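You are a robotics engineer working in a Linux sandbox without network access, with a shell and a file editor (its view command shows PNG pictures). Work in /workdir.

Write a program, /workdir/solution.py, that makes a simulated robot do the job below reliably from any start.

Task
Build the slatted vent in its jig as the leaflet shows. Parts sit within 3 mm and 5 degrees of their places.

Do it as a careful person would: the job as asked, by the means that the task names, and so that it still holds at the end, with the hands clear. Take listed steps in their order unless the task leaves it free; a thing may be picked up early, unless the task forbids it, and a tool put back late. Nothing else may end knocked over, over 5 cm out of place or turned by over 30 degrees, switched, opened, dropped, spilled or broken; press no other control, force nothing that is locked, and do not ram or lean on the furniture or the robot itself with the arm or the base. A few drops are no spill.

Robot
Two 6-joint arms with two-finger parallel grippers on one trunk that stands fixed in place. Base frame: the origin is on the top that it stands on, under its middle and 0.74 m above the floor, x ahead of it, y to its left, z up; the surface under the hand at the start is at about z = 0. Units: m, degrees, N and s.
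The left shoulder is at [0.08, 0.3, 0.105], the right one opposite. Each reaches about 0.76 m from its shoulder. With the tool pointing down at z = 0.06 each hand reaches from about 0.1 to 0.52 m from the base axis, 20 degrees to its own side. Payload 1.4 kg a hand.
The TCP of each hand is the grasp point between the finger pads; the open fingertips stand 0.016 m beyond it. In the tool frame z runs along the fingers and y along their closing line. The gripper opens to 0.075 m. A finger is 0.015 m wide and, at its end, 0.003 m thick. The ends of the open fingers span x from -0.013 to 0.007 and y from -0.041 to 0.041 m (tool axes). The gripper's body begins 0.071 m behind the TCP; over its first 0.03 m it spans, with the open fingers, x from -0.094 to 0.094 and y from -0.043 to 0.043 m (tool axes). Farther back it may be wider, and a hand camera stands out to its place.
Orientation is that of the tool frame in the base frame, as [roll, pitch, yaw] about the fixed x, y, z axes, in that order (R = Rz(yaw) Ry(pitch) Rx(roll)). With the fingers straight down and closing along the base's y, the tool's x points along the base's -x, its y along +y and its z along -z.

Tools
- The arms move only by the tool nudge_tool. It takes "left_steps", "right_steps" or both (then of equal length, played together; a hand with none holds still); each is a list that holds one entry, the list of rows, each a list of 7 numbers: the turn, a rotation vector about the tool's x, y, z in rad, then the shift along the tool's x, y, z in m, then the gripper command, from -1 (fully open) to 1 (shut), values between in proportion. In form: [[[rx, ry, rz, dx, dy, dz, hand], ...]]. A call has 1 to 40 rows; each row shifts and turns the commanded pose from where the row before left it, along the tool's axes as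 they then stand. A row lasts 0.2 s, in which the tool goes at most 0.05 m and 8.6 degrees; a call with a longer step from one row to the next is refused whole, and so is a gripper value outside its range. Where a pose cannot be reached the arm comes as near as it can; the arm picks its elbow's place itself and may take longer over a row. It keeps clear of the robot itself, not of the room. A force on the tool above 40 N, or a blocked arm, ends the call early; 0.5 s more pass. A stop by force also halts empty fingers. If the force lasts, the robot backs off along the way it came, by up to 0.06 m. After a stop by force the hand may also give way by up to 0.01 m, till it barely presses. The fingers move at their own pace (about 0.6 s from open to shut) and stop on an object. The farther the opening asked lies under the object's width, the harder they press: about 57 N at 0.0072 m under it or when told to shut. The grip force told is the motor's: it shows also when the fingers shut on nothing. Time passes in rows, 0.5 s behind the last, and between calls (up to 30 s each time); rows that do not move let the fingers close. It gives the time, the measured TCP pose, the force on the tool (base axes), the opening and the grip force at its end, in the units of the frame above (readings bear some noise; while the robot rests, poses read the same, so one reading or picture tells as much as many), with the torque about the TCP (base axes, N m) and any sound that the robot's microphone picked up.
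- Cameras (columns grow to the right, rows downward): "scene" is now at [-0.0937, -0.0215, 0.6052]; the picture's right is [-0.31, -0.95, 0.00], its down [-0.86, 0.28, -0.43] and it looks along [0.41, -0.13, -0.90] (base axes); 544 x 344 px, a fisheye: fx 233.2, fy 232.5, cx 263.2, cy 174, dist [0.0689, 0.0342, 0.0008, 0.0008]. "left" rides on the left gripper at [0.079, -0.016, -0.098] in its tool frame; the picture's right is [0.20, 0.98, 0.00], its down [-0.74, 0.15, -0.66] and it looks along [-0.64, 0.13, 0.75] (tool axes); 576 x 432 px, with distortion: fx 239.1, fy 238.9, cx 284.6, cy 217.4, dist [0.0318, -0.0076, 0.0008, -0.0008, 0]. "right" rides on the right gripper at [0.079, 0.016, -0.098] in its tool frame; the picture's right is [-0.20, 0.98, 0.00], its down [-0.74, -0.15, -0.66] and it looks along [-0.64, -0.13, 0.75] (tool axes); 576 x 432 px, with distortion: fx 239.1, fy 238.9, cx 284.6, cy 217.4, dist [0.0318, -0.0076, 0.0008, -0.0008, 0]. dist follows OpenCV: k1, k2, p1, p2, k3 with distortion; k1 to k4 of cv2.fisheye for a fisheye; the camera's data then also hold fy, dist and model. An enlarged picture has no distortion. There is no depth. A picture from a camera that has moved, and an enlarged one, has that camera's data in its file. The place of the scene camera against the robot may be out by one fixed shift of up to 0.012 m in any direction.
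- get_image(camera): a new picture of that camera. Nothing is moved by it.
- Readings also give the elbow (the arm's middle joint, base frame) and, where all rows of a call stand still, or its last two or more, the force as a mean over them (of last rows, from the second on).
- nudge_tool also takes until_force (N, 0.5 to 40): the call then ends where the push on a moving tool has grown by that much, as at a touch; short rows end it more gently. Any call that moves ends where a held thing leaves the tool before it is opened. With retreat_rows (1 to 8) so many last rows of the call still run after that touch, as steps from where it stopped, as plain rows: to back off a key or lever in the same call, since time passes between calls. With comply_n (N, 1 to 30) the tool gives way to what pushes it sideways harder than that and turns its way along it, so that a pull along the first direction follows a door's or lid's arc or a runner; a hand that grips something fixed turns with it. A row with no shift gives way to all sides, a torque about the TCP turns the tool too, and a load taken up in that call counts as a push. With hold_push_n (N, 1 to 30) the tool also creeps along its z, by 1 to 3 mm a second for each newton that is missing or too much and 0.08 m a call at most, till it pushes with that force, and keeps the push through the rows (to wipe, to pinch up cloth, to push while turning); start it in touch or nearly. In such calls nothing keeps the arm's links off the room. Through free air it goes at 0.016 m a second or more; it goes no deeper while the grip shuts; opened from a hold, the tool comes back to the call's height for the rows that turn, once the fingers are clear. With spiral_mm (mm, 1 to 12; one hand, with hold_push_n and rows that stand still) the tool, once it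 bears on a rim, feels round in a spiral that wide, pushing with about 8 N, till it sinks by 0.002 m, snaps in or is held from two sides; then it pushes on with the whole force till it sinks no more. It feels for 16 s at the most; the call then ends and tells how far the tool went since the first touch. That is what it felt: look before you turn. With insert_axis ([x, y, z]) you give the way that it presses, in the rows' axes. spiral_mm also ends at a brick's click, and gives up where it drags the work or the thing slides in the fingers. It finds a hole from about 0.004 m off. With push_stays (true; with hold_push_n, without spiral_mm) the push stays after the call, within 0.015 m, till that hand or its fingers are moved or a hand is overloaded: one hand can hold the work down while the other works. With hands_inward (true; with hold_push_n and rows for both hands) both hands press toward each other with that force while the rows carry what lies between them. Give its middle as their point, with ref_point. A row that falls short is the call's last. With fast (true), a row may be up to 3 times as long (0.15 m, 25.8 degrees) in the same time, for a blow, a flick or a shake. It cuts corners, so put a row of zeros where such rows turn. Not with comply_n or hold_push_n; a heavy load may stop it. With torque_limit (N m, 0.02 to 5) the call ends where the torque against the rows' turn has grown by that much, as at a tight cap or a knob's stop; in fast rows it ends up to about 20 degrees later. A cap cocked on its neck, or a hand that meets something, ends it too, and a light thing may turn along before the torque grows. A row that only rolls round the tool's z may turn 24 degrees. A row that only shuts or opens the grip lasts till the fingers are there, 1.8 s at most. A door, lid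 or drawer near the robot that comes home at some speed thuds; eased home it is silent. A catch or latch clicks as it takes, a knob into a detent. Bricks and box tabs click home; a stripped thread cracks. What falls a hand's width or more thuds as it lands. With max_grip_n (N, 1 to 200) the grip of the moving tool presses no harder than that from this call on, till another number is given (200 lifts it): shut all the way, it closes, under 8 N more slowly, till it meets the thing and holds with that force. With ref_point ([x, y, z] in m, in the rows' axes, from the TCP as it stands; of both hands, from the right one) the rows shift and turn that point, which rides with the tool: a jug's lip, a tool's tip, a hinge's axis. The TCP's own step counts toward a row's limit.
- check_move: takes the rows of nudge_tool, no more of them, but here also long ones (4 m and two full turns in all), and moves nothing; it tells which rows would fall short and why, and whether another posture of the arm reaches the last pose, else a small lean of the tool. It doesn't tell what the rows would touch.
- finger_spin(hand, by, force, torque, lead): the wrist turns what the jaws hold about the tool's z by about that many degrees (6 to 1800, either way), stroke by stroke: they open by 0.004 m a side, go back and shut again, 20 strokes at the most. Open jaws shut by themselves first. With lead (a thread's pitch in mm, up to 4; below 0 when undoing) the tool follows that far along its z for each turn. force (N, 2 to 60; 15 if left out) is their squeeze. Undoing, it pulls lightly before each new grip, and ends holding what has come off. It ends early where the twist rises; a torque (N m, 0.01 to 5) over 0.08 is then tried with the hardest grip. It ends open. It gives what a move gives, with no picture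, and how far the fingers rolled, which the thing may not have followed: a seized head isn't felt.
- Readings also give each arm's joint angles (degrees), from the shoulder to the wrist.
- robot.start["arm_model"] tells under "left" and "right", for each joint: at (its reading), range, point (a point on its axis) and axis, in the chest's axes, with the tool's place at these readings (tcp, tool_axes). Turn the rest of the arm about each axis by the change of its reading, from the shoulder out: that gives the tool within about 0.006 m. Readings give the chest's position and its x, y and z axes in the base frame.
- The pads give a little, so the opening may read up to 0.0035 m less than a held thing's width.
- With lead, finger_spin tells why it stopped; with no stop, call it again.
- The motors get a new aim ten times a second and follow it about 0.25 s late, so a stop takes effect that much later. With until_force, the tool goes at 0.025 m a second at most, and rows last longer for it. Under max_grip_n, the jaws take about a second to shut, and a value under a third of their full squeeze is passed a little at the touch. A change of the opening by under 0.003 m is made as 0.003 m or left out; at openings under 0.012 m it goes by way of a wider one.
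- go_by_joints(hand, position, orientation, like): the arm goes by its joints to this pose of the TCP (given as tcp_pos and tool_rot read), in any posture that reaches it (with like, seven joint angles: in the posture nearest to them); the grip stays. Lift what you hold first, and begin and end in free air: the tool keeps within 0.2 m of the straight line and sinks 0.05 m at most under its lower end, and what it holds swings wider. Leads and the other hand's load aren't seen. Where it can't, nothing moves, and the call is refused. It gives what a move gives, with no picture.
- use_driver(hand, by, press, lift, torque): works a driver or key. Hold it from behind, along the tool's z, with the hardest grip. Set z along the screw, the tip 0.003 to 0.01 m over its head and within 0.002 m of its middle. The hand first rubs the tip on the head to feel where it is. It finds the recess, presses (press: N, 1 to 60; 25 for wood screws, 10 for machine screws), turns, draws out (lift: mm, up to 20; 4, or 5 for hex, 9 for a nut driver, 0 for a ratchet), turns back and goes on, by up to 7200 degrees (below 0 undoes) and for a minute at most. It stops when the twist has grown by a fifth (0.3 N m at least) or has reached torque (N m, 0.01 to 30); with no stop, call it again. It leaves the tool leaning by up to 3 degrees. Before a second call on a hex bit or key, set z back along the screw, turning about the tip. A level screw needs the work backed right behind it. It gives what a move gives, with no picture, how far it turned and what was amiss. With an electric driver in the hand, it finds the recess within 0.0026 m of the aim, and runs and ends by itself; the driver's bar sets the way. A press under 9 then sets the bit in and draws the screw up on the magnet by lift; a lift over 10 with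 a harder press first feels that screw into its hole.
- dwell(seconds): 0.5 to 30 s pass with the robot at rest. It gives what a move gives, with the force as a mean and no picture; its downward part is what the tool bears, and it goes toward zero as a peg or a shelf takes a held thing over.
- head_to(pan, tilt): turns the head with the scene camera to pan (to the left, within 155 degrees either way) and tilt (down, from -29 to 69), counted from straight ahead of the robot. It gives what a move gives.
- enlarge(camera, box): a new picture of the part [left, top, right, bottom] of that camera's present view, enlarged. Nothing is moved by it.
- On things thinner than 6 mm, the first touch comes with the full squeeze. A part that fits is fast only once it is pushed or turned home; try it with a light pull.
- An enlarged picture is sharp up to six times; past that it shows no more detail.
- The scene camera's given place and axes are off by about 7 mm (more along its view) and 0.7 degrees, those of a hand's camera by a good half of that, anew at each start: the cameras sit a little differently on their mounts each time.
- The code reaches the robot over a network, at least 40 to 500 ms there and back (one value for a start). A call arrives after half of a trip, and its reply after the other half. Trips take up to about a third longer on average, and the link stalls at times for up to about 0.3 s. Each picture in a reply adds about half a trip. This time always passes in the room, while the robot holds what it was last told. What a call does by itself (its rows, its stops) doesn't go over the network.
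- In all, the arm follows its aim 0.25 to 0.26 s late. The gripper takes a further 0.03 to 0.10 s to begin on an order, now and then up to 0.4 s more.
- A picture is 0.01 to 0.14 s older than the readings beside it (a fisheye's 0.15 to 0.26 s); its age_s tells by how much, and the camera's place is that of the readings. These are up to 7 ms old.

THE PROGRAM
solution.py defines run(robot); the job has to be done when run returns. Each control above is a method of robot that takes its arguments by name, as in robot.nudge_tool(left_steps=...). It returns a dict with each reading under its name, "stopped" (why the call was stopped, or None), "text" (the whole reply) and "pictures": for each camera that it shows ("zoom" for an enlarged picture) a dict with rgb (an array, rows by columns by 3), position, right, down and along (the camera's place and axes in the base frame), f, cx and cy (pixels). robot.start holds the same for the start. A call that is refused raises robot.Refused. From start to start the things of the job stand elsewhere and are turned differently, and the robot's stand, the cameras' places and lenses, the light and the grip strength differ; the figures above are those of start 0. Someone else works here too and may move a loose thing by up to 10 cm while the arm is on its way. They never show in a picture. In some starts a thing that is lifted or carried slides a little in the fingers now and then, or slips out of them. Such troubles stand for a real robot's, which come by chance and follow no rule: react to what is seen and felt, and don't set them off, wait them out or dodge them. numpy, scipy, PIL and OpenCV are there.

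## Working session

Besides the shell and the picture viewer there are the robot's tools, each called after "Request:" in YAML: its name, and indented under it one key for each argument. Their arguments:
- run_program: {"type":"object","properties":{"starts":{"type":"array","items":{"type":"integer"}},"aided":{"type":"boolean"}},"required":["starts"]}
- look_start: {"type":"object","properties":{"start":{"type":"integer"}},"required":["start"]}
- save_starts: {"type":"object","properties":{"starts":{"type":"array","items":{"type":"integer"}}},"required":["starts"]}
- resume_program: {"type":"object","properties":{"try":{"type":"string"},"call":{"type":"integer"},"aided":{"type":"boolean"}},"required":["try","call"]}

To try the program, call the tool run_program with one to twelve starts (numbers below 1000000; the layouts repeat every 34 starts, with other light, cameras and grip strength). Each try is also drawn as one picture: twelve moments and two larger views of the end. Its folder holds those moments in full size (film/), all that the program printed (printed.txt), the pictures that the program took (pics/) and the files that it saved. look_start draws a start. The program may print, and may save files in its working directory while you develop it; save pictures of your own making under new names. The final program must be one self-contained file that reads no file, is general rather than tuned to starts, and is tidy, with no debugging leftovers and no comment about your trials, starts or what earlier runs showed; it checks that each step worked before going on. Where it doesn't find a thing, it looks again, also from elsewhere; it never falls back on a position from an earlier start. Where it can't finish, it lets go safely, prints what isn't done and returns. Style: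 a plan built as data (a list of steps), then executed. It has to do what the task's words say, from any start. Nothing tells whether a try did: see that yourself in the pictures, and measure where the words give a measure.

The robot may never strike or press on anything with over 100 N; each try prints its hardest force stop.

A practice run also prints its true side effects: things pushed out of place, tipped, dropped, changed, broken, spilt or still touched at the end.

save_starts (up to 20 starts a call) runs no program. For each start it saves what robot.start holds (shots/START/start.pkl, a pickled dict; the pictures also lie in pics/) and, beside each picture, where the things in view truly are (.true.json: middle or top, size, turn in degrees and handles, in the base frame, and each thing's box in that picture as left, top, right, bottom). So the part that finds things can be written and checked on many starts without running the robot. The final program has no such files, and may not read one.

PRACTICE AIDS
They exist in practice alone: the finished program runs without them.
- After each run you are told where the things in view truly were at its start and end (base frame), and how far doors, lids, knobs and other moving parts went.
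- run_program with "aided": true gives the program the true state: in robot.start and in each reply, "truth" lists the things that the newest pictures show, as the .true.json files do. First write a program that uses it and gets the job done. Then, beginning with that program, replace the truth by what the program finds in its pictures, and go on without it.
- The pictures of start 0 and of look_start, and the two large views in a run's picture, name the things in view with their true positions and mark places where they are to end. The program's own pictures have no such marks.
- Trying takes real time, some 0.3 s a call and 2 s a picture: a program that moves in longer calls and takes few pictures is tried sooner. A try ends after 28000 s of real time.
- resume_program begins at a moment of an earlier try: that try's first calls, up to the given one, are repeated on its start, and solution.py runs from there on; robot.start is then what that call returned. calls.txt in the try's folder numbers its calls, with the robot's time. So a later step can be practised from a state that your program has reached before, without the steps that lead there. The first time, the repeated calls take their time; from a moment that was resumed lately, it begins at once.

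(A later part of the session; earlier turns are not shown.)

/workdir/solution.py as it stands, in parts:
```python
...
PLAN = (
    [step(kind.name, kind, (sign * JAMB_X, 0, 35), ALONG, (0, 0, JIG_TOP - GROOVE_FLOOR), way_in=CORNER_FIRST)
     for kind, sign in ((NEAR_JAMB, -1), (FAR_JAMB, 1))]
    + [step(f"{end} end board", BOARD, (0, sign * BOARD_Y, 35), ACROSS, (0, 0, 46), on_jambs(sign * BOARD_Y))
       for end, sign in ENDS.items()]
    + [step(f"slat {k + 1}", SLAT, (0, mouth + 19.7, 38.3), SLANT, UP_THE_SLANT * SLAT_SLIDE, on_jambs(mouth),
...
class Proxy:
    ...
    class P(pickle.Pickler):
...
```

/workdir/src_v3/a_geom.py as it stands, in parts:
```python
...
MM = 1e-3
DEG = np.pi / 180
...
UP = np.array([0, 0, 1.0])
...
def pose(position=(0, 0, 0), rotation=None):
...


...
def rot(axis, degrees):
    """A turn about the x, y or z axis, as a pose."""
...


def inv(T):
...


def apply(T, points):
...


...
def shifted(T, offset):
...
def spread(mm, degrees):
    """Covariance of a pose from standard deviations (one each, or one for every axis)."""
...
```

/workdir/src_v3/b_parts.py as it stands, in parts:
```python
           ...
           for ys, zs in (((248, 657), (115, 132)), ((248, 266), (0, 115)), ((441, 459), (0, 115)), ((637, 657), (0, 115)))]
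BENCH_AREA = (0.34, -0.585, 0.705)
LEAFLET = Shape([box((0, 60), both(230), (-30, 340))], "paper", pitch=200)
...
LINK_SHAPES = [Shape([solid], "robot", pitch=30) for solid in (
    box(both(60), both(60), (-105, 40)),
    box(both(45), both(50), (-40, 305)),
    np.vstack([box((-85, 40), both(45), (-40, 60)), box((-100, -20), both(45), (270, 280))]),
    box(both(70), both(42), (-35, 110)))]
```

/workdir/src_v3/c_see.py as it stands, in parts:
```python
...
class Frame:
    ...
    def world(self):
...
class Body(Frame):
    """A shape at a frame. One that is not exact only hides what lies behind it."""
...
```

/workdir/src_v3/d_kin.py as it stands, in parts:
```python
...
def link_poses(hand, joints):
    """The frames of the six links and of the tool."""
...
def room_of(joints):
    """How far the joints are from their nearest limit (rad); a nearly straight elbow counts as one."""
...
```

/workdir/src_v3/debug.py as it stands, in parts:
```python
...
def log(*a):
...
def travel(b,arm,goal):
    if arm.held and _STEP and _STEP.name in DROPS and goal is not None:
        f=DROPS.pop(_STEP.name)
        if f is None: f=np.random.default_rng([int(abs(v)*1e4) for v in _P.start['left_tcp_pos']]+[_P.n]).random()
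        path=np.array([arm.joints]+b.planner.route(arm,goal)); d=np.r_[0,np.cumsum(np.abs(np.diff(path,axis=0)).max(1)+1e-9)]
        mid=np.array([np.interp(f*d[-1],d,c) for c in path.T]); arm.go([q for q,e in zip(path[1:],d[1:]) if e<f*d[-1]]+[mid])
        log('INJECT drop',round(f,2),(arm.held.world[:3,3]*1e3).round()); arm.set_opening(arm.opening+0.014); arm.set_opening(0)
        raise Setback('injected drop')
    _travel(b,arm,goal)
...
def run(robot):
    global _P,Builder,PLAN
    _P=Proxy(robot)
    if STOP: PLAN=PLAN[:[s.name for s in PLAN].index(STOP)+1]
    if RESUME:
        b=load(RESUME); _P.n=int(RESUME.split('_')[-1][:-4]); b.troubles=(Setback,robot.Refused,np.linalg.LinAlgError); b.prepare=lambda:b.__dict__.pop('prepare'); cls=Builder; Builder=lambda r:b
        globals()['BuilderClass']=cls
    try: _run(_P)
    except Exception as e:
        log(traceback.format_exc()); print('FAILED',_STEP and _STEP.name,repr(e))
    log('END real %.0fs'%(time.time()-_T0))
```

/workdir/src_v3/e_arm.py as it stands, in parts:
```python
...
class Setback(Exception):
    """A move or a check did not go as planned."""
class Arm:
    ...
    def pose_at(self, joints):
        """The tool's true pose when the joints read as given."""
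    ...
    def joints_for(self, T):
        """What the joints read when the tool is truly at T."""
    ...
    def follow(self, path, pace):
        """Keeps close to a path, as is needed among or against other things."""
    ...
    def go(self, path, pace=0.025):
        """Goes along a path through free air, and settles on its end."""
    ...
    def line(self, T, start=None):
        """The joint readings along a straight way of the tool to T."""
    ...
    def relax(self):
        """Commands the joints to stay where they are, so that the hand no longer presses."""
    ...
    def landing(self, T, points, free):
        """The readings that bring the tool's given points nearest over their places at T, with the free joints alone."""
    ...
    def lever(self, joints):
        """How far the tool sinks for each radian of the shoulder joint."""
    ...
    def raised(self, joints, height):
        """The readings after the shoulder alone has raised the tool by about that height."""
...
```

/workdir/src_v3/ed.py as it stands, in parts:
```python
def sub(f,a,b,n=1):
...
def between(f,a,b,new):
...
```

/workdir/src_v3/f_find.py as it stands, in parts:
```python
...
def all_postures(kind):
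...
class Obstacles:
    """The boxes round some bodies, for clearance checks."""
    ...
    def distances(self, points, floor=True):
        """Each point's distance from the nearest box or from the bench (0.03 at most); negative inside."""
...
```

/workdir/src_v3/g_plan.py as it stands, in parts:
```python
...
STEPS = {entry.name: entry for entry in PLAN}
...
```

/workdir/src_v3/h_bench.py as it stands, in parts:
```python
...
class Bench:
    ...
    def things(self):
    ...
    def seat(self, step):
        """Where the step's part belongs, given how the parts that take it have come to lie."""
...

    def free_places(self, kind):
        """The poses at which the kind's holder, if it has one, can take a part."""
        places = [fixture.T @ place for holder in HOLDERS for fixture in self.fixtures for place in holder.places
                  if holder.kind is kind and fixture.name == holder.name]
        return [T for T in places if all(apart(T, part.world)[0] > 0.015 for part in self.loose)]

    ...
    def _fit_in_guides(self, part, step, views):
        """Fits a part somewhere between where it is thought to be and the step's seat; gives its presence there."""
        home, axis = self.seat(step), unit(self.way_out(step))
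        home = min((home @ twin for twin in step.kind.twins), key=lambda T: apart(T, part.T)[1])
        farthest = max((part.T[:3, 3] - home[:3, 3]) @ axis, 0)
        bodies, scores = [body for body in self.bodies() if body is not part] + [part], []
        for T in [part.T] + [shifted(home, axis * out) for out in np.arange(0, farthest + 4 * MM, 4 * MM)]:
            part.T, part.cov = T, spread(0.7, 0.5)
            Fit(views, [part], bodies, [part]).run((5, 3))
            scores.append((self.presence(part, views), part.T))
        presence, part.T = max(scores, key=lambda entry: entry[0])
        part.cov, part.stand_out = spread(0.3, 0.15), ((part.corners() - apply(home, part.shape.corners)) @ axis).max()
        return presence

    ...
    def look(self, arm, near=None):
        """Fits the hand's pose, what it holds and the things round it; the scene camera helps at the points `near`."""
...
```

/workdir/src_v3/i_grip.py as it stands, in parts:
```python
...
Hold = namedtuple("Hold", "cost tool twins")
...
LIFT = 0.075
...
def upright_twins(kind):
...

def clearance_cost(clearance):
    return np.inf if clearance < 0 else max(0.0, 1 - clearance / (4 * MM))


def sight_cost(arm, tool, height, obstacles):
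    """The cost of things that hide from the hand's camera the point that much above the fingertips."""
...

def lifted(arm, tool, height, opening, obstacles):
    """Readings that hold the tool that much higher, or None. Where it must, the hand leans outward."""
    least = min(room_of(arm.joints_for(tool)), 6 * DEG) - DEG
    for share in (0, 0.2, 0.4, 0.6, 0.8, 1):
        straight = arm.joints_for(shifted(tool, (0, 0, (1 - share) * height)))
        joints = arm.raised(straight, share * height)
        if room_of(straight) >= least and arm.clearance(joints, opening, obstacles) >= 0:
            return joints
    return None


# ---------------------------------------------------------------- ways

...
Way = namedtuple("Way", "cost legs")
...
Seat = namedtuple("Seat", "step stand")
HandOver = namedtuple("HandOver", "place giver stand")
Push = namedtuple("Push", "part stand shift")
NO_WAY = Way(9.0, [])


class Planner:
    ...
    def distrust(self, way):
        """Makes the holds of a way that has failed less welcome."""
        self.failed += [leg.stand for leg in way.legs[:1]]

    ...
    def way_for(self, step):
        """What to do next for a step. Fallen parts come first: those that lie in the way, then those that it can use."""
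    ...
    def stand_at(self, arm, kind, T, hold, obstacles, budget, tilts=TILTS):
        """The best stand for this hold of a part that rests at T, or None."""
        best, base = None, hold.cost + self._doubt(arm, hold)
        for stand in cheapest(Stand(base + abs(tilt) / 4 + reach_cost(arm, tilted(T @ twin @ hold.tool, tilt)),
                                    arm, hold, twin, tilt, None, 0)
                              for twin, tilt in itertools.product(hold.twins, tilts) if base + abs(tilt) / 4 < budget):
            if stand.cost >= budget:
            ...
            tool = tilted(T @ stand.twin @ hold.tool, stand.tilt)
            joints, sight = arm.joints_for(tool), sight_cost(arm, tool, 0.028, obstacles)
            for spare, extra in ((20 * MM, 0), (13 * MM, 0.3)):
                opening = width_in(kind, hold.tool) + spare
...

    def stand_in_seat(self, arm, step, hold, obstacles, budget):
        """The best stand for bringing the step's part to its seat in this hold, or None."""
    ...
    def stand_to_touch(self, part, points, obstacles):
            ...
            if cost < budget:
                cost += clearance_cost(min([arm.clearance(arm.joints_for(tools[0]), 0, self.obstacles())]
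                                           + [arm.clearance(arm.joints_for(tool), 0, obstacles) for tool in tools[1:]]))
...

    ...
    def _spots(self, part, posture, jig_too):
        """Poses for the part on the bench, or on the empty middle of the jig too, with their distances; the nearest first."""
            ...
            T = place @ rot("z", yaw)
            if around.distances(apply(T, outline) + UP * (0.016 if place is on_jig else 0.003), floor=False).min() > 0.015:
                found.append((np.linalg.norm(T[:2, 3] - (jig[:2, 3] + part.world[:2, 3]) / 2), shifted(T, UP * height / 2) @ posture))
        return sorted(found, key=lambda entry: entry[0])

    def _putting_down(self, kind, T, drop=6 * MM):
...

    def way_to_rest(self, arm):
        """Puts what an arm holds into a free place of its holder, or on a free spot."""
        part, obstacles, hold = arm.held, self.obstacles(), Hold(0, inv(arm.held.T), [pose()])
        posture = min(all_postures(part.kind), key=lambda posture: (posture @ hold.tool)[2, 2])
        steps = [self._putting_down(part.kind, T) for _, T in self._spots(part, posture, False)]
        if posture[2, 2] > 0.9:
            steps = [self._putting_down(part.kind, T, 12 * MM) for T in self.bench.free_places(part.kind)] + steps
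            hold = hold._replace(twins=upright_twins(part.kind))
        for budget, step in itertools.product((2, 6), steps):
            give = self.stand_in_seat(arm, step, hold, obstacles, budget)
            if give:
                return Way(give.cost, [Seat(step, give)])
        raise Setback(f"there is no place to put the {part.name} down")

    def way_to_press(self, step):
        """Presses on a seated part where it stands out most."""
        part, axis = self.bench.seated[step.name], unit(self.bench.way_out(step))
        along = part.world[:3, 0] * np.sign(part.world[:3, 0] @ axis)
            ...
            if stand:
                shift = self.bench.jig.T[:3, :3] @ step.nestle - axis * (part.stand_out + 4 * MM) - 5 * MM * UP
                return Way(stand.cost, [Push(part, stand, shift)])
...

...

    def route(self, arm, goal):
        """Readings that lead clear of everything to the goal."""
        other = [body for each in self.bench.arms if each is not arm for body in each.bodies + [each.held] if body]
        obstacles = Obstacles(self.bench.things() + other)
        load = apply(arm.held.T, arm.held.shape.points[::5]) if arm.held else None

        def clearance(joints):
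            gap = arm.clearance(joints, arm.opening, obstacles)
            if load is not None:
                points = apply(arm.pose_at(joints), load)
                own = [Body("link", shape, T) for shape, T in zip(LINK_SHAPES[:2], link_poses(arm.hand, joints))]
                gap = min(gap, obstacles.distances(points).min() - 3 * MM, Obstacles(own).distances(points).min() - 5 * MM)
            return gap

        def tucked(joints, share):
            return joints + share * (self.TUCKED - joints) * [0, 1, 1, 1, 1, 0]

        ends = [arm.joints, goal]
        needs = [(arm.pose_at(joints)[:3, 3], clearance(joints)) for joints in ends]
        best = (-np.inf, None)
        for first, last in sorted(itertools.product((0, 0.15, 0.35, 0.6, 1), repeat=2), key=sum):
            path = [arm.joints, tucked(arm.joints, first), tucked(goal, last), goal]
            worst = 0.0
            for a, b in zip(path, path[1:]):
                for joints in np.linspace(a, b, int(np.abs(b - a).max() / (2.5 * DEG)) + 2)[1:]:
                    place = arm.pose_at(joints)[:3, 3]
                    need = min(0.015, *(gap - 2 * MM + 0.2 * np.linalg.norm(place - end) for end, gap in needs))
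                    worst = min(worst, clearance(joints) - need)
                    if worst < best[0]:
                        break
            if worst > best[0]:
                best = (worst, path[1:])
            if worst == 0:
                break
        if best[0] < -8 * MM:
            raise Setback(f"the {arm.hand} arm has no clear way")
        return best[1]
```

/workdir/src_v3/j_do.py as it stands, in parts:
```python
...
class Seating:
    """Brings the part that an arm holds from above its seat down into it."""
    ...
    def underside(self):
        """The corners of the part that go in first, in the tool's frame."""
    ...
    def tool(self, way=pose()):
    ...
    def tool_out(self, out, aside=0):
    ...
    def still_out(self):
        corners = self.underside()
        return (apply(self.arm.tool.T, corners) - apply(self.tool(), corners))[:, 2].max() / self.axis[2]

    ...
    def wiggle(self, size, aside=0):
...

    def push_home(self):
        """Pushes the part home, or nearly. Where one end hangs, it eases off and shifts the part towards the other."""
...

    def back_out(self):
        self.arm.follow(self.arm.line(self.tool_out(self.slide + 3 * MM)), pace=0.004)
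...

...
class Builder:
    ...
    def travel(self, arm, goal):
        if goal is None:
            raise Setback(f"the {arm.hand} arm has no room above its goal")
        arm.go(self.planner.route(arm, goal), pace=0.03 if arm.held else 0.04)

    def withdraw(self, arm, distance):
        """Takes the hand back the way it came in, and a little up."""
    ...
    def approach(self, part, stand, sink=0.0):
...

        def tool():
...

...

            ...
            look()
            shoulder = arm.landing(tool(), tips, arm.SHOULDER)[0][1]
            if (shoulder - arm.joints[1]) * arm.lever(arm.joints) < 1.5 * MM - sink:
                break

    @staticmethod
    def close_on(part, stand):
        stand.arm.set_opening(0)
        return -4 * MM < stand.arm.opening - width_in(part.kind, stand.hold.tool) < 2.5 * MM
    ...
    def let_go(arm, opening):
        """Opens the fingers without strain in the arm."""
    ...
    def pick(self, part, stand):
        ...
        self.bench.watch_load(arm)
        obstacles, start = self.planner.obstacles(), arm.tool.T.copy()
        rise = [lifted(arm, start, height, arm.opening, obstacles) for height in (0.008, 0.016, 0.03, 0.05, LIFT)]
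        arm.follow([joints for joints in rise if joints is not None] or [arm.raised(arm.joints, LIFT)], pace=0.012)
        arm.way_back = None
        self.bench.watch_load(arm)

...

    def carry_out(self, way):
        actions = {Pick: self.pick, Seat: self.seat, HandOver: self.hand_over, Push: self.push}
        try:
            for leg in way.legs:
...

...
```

```bash
cd /workdir && cat > /tmp/e1.py <<'E'
exec(open('/workdir/src/ed.py').read())
sub('j_do.py','''        corners = self.underside()
        return (apply''','''        corners = apply(self.part.T, self.part.shape.corners)
        return (apply''')
between('j_do.py','    def push_home(self):','    def back_out(self):','''    def aside(self, count, remedy):
        """How far to the side the part is pressed in this push; the later the push, the more firmly."""
        nestle = self.bench.jig.T[:3, :3] @ self.step.nestle * min(1 + count / 2, 2.5)
        along = self.part.world[:3, 0]
        downhill = along * (-np.sign(along[2]) if abs(along[2]) > 0.6 * DEG else (-1) ** (count // 2))
        shift = downhill * (2.5 * MM + 0.3 * np.linalg.norm(nestle)) * (remedy == "shift")
        return (nestle + shift) * (self.still_out() < self.slide - 2.7 * MM)

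    def push_home(self):
        """Pushes the part home, or nearly. Where one end hangs, it eases off and shifts the part towards the other."""
        arm, short = self.arm, self.stand.short
        for count, (push, remedy) in enumerate(self.PUSHES):
            aside = self.aside(count, remedy)
            if aside.any():
                arm.relax()
                eased = min(self.still_out() + 0.7 * MM, self.slide - 3.8 * MM)
                arm.follow(arm.line(self.tool_out(eased, aside)), pace=0.002)
            arm.follow(arm.line(self.tool_out(short - push * MM, aside)), pace=0.005)
            if remedy == "wiggle":
                self.wiggle(0.7, aside)
            self.look()
            if self.still_out() < 1.2 * short + 2.5 * MM:
                return True
            if self.still_out() > self.slide - 1.4 * MM:
                return False
        return self.still_out() < short + 7.5 * MM

''')
sub('j_do.py','''            shoulder = arm.landing(tool(), tips, arm.SHOULDER)[0][1]
            if (shoulder - arm.joints[1]) * arm.lever(arm.joints) < 1.5 * MM - sink:
                break
''','''            shoulder = arm.landing(tool(), tips, arm.SHOULDER)[0][1]
            left = (shoulder - arm.joints[1]) * arm.lever(arm.joints)
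            if left > 12 * MM:
                raise Setback(f"something is in the way of the {arm.hand} hand")
            if left < 1.5 * MM - sink:
                break
''')
sub('j_do.py','''        obstacles, start = self.planner.obstacles(), arm.tool.T.copy()
        rise = [lifted(arm, start, height, arm.opening, obstacles) for height in (0.008, 0.016, 0.03, 0.05, LIFT)]
        arm.follow([joints for joints in rise if joints is not None] or [arm.raised(arm.joints, LIFT)], pace=0.012)
''','''        obstacles, start, top = self.planner.obstacles(), arm.tool.T.copy(), min(LIFT, self.bench.headroom(part))
        rise = [lifted(arm, start, share * top, arm.opening, obstacles) for share in (0.1, 0.2, 0.4, 0.7, 1)]
        arm.follow([joints for joints in rise if joints is not None] or [arm.raised(arm.joints, top)], pace=0.012)
''')
sub('j_do.py','''        if goal is None:
            raise Setback(f"the {arm.hand} arm has no room above its goal")
        arm.go(self.planner.route(arm, goal), pace=0.03 if arm.held else 0.04)
''','''        route = self.planner.route(arm, goal)
        if not route:
            raise Setback(f"the {arm.hand} arm has no clear way")
        arm.go(route, pace=0.03 if arm.held else 0.04)
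''')
sub('h_bench.py','''    def free_places(self, kind):''','''    def headroom(self, part):
        """How far a part can safely be raised, in view of the shelves."""
        shelves, points = [body for body in self.fixtures if body.name == "shelf"], apply(part.world, part.shape.points)
        is_beneath = Obstacles(shelves).distances(points * (1, 1, 0) + SHELF_UNDERSIDE * UP, floor=False).min() < 0.012
        return SHELF_UNDERSIDE - 0.02 - points[:, 2].max() if is_beneath else np.inf

    def free_places(self, kind):''')
sub('b_parts.py','''BENCH_AREA =''','''SHELF_UNDERSIDE = 0.115
BENCH_AREA =''')
between('h_bench.py','        bodies, scores = [body for body in self.bodies() if body is not part] + [part], []','            part.T, part.cov = T, spread(0.7, 0.5)','''        length, width, _ = part.shape.high
        hanging = [rot(about, sign * min(3 * MM / half / DEG, 10)) for about, half in (("y", length), ("x", width))
                   for sign in (-1, 1)]
        guesses = ([part.T] + [shifted(home, axis * out) for out in np.arange(0, farthest + 4 * MM, 4 * MM)]
                   + [shifted(home @ tilt, axis * 3 * MM) for tilt in hanging if step.nestle.any()])
        bodies, scores = [body for body in self.bodies() if body is not part] + [part], []
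        for T in guesses:
''')
between('i_grip.py','def lifted(','# ---------------------------------------------------------------- ways','''def clearance_coming_down(arm, tool, opening, obstacles):
    joints = arm.joints_for(tool)
    return min(arm.clearance(arm.raised(joints, height), opening, obstacles) for height in (0, 0.015, 0.03))


def lifted(arm, tool, height, opening, obstacles):
    """Readings that hold the tool that much higher, with a clear way there; or None. Where it must, the hand leans out."""
    start = arm.joints_for(tool)
    for share in (0, 0.2, 0.4, 0.6, 0.8, 1):
        straight = arm.joints_for(shifted(tool, (0, 0, (1 - share) * height)))
        way = np.linspace(arm.raised(straight, share * height), start, 6)[:max(1, int(height / 0.022))]
        if (room_of(straight) >= min(room_of(start), 6 * DEG) - DEG
                and all(arm.clearance(joints, opening, obstacles) >= 0 for joints in way)):
            return way[0]
    return None


''')
sub('i_grip.py','''            joints, sight = arm.joints_for(tool), sight_cost(arm, tool, 0.028, obstacles)
''','''            sight = sight_cost(arm, tool, 0.028, obstacles)
''')
sub('i_grip.py','''clearance_cost(
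                    min(arm.clearance(arm.raised(joints, height), opening, obstacles) for height in (0, 0.015, 0.03)))''','''clearance_cost(clearance_coming_down(arm, tool, opening, obstacles))''')
sub('i_grip.py','''min([arm.clearance(arm.joints_for(tools[0]), 0, self.obstacles())]''','''min([clearance_coming_down(arm, tools[0], 0, self.obstacles())]''')
sub('i_grip.py','''shift = self.bench.jig.T[:3, :3] @ step.nestle - axis''','''shift = self.bench.jig.T[:3, :3] @ step.nestle * 2.5 - axis''')
sub('i_grip.py','''            if around.distances(apply(T, outline) + UP * (0.016 if place is on_jig else 0.003), floor=False).min() > 0.015:
''','''            column = np.vstack([apply(T, outline) + UP * z for z in (0.016 if place is on_jig else 0.003, SHELF_UNDERSIDE)])
            if around.distances(column, floor=False).min() > 0.015:
''')
between('i_grip.py','    def way_to_rest(self, arm):','    def way_to_press(self, step):','''    def way_to_rest(self, arm):
        """Puts what an arm holds into a free place of its holder, on a free spot, or else straight down."""
        part, obstacles, hold = arm.held, self.obstacles(), Hold(0, inv(arm.held.T), [pose()])
        posture = min(all_postures(part.kind), key=lambda posture: (posture @ hold.tool)[2, 2])
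        steps = [self._putting_down(part.kind, T) for _, T in self._spots(part, posture, False)]
        if posture[2, 2] > 0.9:
            steps = [self._putting_down(part.kind, T, 12 * MM) for T in self.bench.free_places(part.kind)] + steps
            hold = hold._replace(twins=upright_twins(part.kind))
        gives = ((step, self.stand_in_seat(arm, step, hold, obstacles, budget))
                 for budget, step in itertools.product((2, 6), steps))
        for step, give in itertools.islice((entry for entry in gives if entry[1]), 12):
            entry = self.bench.seat(step) @ step.way_in[0] @ give.twin @ hold.tool
            if self.route(arm, lifted(arm, entry, LIFT / 2, arm.opening, obstacles)):
                return Way(give.cost, [Seat(step, give)])
        return Way(NO_WAY.cost, [LetDown(arm)])

''')
sub('i_grip.py','''Push = namedtuple("Push", "part stand shift")
''','''Push = namedtuple("Push", "part stand shift")
LetDown = namedtuple("LetDown", "arm")
''')
sub('i_grip.py','''self.failed += [leg.stand for leg in way.legs[:1]]''','''self.failed += [leg.stand for leg in way.legs[:1] if not isinstance(leg, LetDown)]''')
sub('j_do.py','''    def carry_out(self, way):
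        actions = {Pick: self.pick, Seat: self.seat, HandOver: self.hand_over, Push: self.push}
''','''    def let_down(self, arm):
        """Lowers the held part till it meets what is beneath it, and leaves it there."""
        obstacles, points = self.planner.obstacles(), apply(arm.held.world, arm.held.shape.points[::5])
        drop = next(drop for drop in np.arange(0, 1, 2 * MM) if obstacles.distances(points - drop * UP).min() <= 0)
        arm.follow(arm.line(shifted(arm.tool.T, -drop * UP)), pace=0.005)
        self.let_go(arm, arm.opening + 10 * MM)
        arm.way_back, self.bench.has_changed = UP, True
        self.withdraw(arm, 0.03)

    def carry_out(self, way):
        actions = {Pick: self.pick, Seat: self.seat, HandOver: self.hand_over, Push: self.push, LetDown: self.let_down}
''')
s=open('/workdir/src/i_grip.py').read()
s=s[:s.index('    def route(self, arm, goal):')]+'''    def route(self, arm, goal):
        """Readings that lead clear of everything to the goal, or None. From beneath a shelf the hand first draws back."""
        if goal is None:
            return None
        other = [body for each in self.bench.arms if each is not arm for body in each.bodies + [each.held] if body]
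        obstacles = Obstacles(self.bench.things() + other)
        load = apply(arm.held.T, arm.held.shape.points[::5]) if arm.held else None

        def clearance(joints):
            gap = arm.clearance(joints, arm.opening, obstacles)
            if load is not None:
                points = apply(arm.pose_at(joints), load)
                own = [Body("link", shape, T) for shape, T in zip(LINK_SHAPES[:2], link_poses(arm.hand, joints))]
                gap = min(gap, obstacles.distances(points).min() - 3 * MM, Obstacles(own).distances(points).min() - 5 * MM)
            return gap

        def tucked(joints, share):
            return joints + share * (self.TUCKED - joints) * [0, 1, 1, 1, 1, 0]

        ends = [(arm.pose_at(joints)[:3, 3], clearance(joints)) for joints in (arm.joints, goal)]
        starts = [arm.joints] + [arm.joints_for(shifted(arm.tool.T, (-back, 0, 0))) for back in (0.04, 0.08, 0.13)]
        tucks = sorted(itertools.product((0, 0.15, 0.35, 0.6, 1), repeat=2), key=sum)
        least, best = -8 * MM, None
        for start, (first, last) in itertools.product([start for start in starts if room_of(start) > 0] or starts[:1], tucks):
            path, worst = [arm.joints, start, tucked(start, first), tucked(goal, last), goal], 0.0
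            for joints in (joints for a, b in zip(path, path[1:])
                           for joints in np.linspace(a, b, int(np.abs(b - a).max() / (2.5 * DEG)) + 2)[1:]):
                place = arm.pose_at(joints)[:3, 3]
                need = min(0.015, *(gap - 2 * MM + 0.2 * np.linalg.norm(place - end) for end, gap in ends))
                worst = min(worst, clearance(joints) - need)
                if worst <= least:
                    break
            if worst > least:
                least, best = worst, path[1:]
            if least == 0:
                break
        return best
'''
open('/workdir/src/i_grip.py','w').write(s)
E
python3 /tmp/e1.py; cat src/ed.py; cat > /tmp/r1.py <<'E'
exec(open('/workdir/src/dev.py').read())
b=load('runs/020_start16/state_723.pkl')
arm=b.arms[0]; P=b.planner
print(b.bench.headroom(arm.held))
t=time.time(); w=P.way_for(STEPS['far long facing']); print(type(w.legs[0]),time.time()-t)
s=Seating(b.bench,*w.legs[0]); g=lifted(arm,s.entry(),LIFT/2,arm.opening,P.obstacles())
t=time.time(); r=P.route(arm,g); print(np.array(r)/DEG,[arm.pose_at(q)[:3,3] for q in r],time.time()-t)
t=time.time(); w=P.way_to_rest(arm); print(type(w.legs[0]),time.time()-t)
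E
python3 /tmp/r1.py
```

```text
def sub(f,a,b,n=1):
    f='/workdir/src/'+f; s=open(f).read(); assert s.count(a)>=1,(f,a); open(f,'w').write(s.replace(a,b) if n==0 else s.replace(a,b,n))
def between(f,a,b,new):
    f='/workdir/src/'+f; s=open(f).read(); i=s.index(a); j=s.index(b,i) if b else len(s); open(f,'w').write(s[:i]+new+s[j:])
0.01135824336185795
<class '__main__.Seat'> 0.003068685531616211
[[ 13.47  18.04  91.04  63.18   3.98  17.71]
 [ 13.47  13.83  90.13  66.     3.38  17.71]
 [-38.39  32.36  60.78  81.56   9.36  52.88]
 [-38.39  32.36  60.78  81.56   9.36  52.88]] [array([0.39, 0.39, 0.09]), array([0.38, 0.39, 0.12]), array([0.38, 0.06, 0.13]), array([0.38, 0.06, 0.13])] 0.21917176246643066
<class '__main__.Seat'> 1.0423846244812012
```

```bash
cd /workdir && ls shots | tr '\n' ' '; (python3 src/sim0.py 0 1 2 3 4 5 6 7 8 9 > /tmp/a.txt 2>&1 &  python3 src/sim0.py 10 11 12 13 14 15 16 17 18 19 > /tmp/b.txt 2>&1; wait); cat /tmp/a.txt /tmp/b.txt
```

```text
0 1 10 11 12 13 14 15 16 17 18 19 2 3 4 5 6 7 8 9 0 0 3s l(312,0,60|0.3)>l0.0 l0.5 l0.0 r2.7 r0.0 r0.0 r0.0 r0.0 r0.0 r3.7:s30 r1.4 r2.0 r0.0 r0.0 l1.3 l1.6 r2.5 r0.9
1 0 18s l0.4 l0.5 l0.0 l2.5 r0.4 r0.0 r0.0 r0.0 r0.0 r3.7:s30 r1.4 r2.0 r0.0 r0.0 l1.3 l1.6 r2.5 r(455,-250,-60|3.3)>r0.9
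2 -0.1 1s l0.9 l1.5 r0.9 r1.7 r0.0 r0.0 r0.0 r0.0 r0.0 r3.7:s30 r0.0 r1.1 r0.0 r0.0 l2.0 l2.5 r1.5 r0.9
3 0 2s l0.4 l0.5 l0.0 l2.8 r0.4 r0.0 r0.0 r0.0 r0.0 r3.7:s30 r1.4 r2.0 r0.0 r0.0 l1.3 l1.6 r2.5 r0.9
4 -0.1 2s l0.9 r1.9 r1.0 r2.8 r0.0 r0.0 r0.0 r0.0 r0.0 r3.7:s30 r0.0 r1.1 r0.0 r0.0 l2.0 l2.5 r1.5 r4.0
5 0 2s l0.4 l0.5 l0.3 l2.2 r0.4 r0.0 r0.0 r0.0 r0.0 r3.7:s30 r1.4 r2.0 r0.0 r0.0 l1.3 l1.6 r2.5 r0.9
6 -0.05 2s r2.6 l1.4 r1.7 r2.2 r0.0 r0.0 r0.0 r0.0 r0.0 r3.7:s30 r0.7 r1.5 r0.0 r0.0 l1.6 l2.0 r2.4 r0.9
7 0 1s l0.4 l0.5 l0.5 l2.2 r0.4 r0.0 r0.0 r0.0 r0.0 r3.7:s30 r1.4 r2.0 r0.0 r0.0 l1.3 l1.6 r2.5 unseen
8 0 1s l0.4 l0.5 l0.2 l2.2 r0.4 r0.0 r0.0 r0.0 r0.0 r3.7:s30 r1.4 r2.0 r0.0 r0.0 l1.3 l1.6 r3.2 r0.9
9 0 7s l0.6 l0.5 l0.3 l2.5 r0.4 r0.0 r0.0 r0.0 r0.0 r3.7:s30 r1.4 r2.0 r0.0 r0.0 l1.3 l1.6 r2.5 r4.6
10 -0.05 1s l0.4 l1.0 l0.1 r2.2 r0.0 r0.0 r0.0 r0.0 r0.0 r3.7:s30 r0.7 r1.5 r0.0 r0.0 l1.6 l2.0 r2.4 r0.9
11 0 2s l0.4 l0.5 l0.1 l2.9 r0.4 r0.0 r0.0 r0.0 r0.0 r3.7:s30 r1.4 r2.0 r0.0 r0.0 l1.3 l1.6 r2.5 r3.6:s4
12 -0.1 1s l0.9 r1.1 r1.5 r2.3 r0.0 r0.0 r0.0 r0.0 r0.0 r3.7:s30 r0.0 r1.1 r0.0 r0.0 l2.0 l2.5 r1.5 r1.1
13 0 1s l0.4 l0.5 l0.0 l2.2 r0.4 r0.0 r0.0 r0.0 r0.0 r3.7:s30 r1.4 r2.0 r0.0 r0.0 l1.3 l1.6 r2.6 r1.1
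14 0 2s l0.4 l0.5 l0.3 l1.5 r0.4 r0.0 r0.0 r0.0 r0.0 r3.7:s30 r1.4 r2.0 r0.0 r0.0 l1.3 l1.6 r2.5 r4.0:s4
15 0 1s l0.4 l0.5 l0.1 l1.5 r0.4 r0.0 r0.0 r0.0 r0.0 r3.7:s30 r1.4 r2.0 r0.0 r0.0 l1.3 l1.6 r2.5 r0.9
16 0.05 46s l0.4 l(230,350,135|0.4)>l0.9 l0.2 l1.6 r0.4 r0.0 r0.0 r0.0 r0.0 r3.7:s30 l1.4 l1.5 r0.4 r0.3 l1.3 l1.2 r(155,-100,105|2.7)>l1.3 r1.3
17 0 19s l0.4 l0.5 l0.2 l2.8 r0.4 r0.0 r0.0 r0.0 r0.0 r3.7:s30 r1.4 r2.0 r0.0 r0.0 l1.3 l1.6 r2.5 raker[-1. -0.](2.4)>r0.9
18 -0.05 16s l0.4 l1.0 l0.7 r3.1 r0.0 r0.0 r0.0 r0.0 r0.0 r3.7:s30 r0.7 r1.5 r0.0 r0.0 l1.6 l2.0 r2.4 raker[-1.  -0.1](2.5)>r0.9
19 -0.05 2s l0.9 l1.0 l1.5 r3.5 r0.0 r0.0 r0.0 r0.0 r0.0 r3.7:s30 r0.7 r1.5 r0.0 r0.0 l1.6 l2.0 r2.4 r0.9
```

```bash
cd /workdir && python3 - <<'E'
exec(open('/workdir/src/ed.py').read())
sub('debug.py','''    if STOP: PLAN=''','''    if 'random' in DROPS:
        g=np.random.default_rng([int(abs(v)*1e4) for v in robot.start['left_tcp_pos']]); kinds=DROPS.pop('random')
        for k in g.permutation(len(kinds))[:DROPS.pop('n',2)]: DROPS[g.choice([s.name for s in PLAN if s.kind.name==kinds[k]])]=None
        log('DROPS',DROPS)
    if STOP: PLAN=''')
sub('debug.py','''        path=np.array([arm.joints]+b.planner.route(arm,goal));''','''        path=np.array([arm.joints]+(b.planner.route(arm,goal) or [arm.joints+1e-3]));''')
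E
cat src/build.py; python3 src/build.py debug "DROPS={'random':['end board','slat','dowel','long facing','short facing'],'n':2}" && python3 -c "import ast;ast.parse(open('solution.py').read())"
```

```text
import glob,sys
s=''.join(open(f).read() for f in sorted(glob.glob('/workdir/src/[a-z]_*.py')))
conf=[a for a in sys.argv[1:] if '=' in a]
for extra in sys.argv[1:]:
    if '=' not in extra: s+='\n\n'+open(f'/workdir/src/{extra}.py').read()
s=s.replace('#CONFIG','\n'.join(conf))
open('/workdir/solution.py','w').write(s)
compile(s,'solution.py','exec')
print(len(s.splitlines()),'lines')
2492 lines
```

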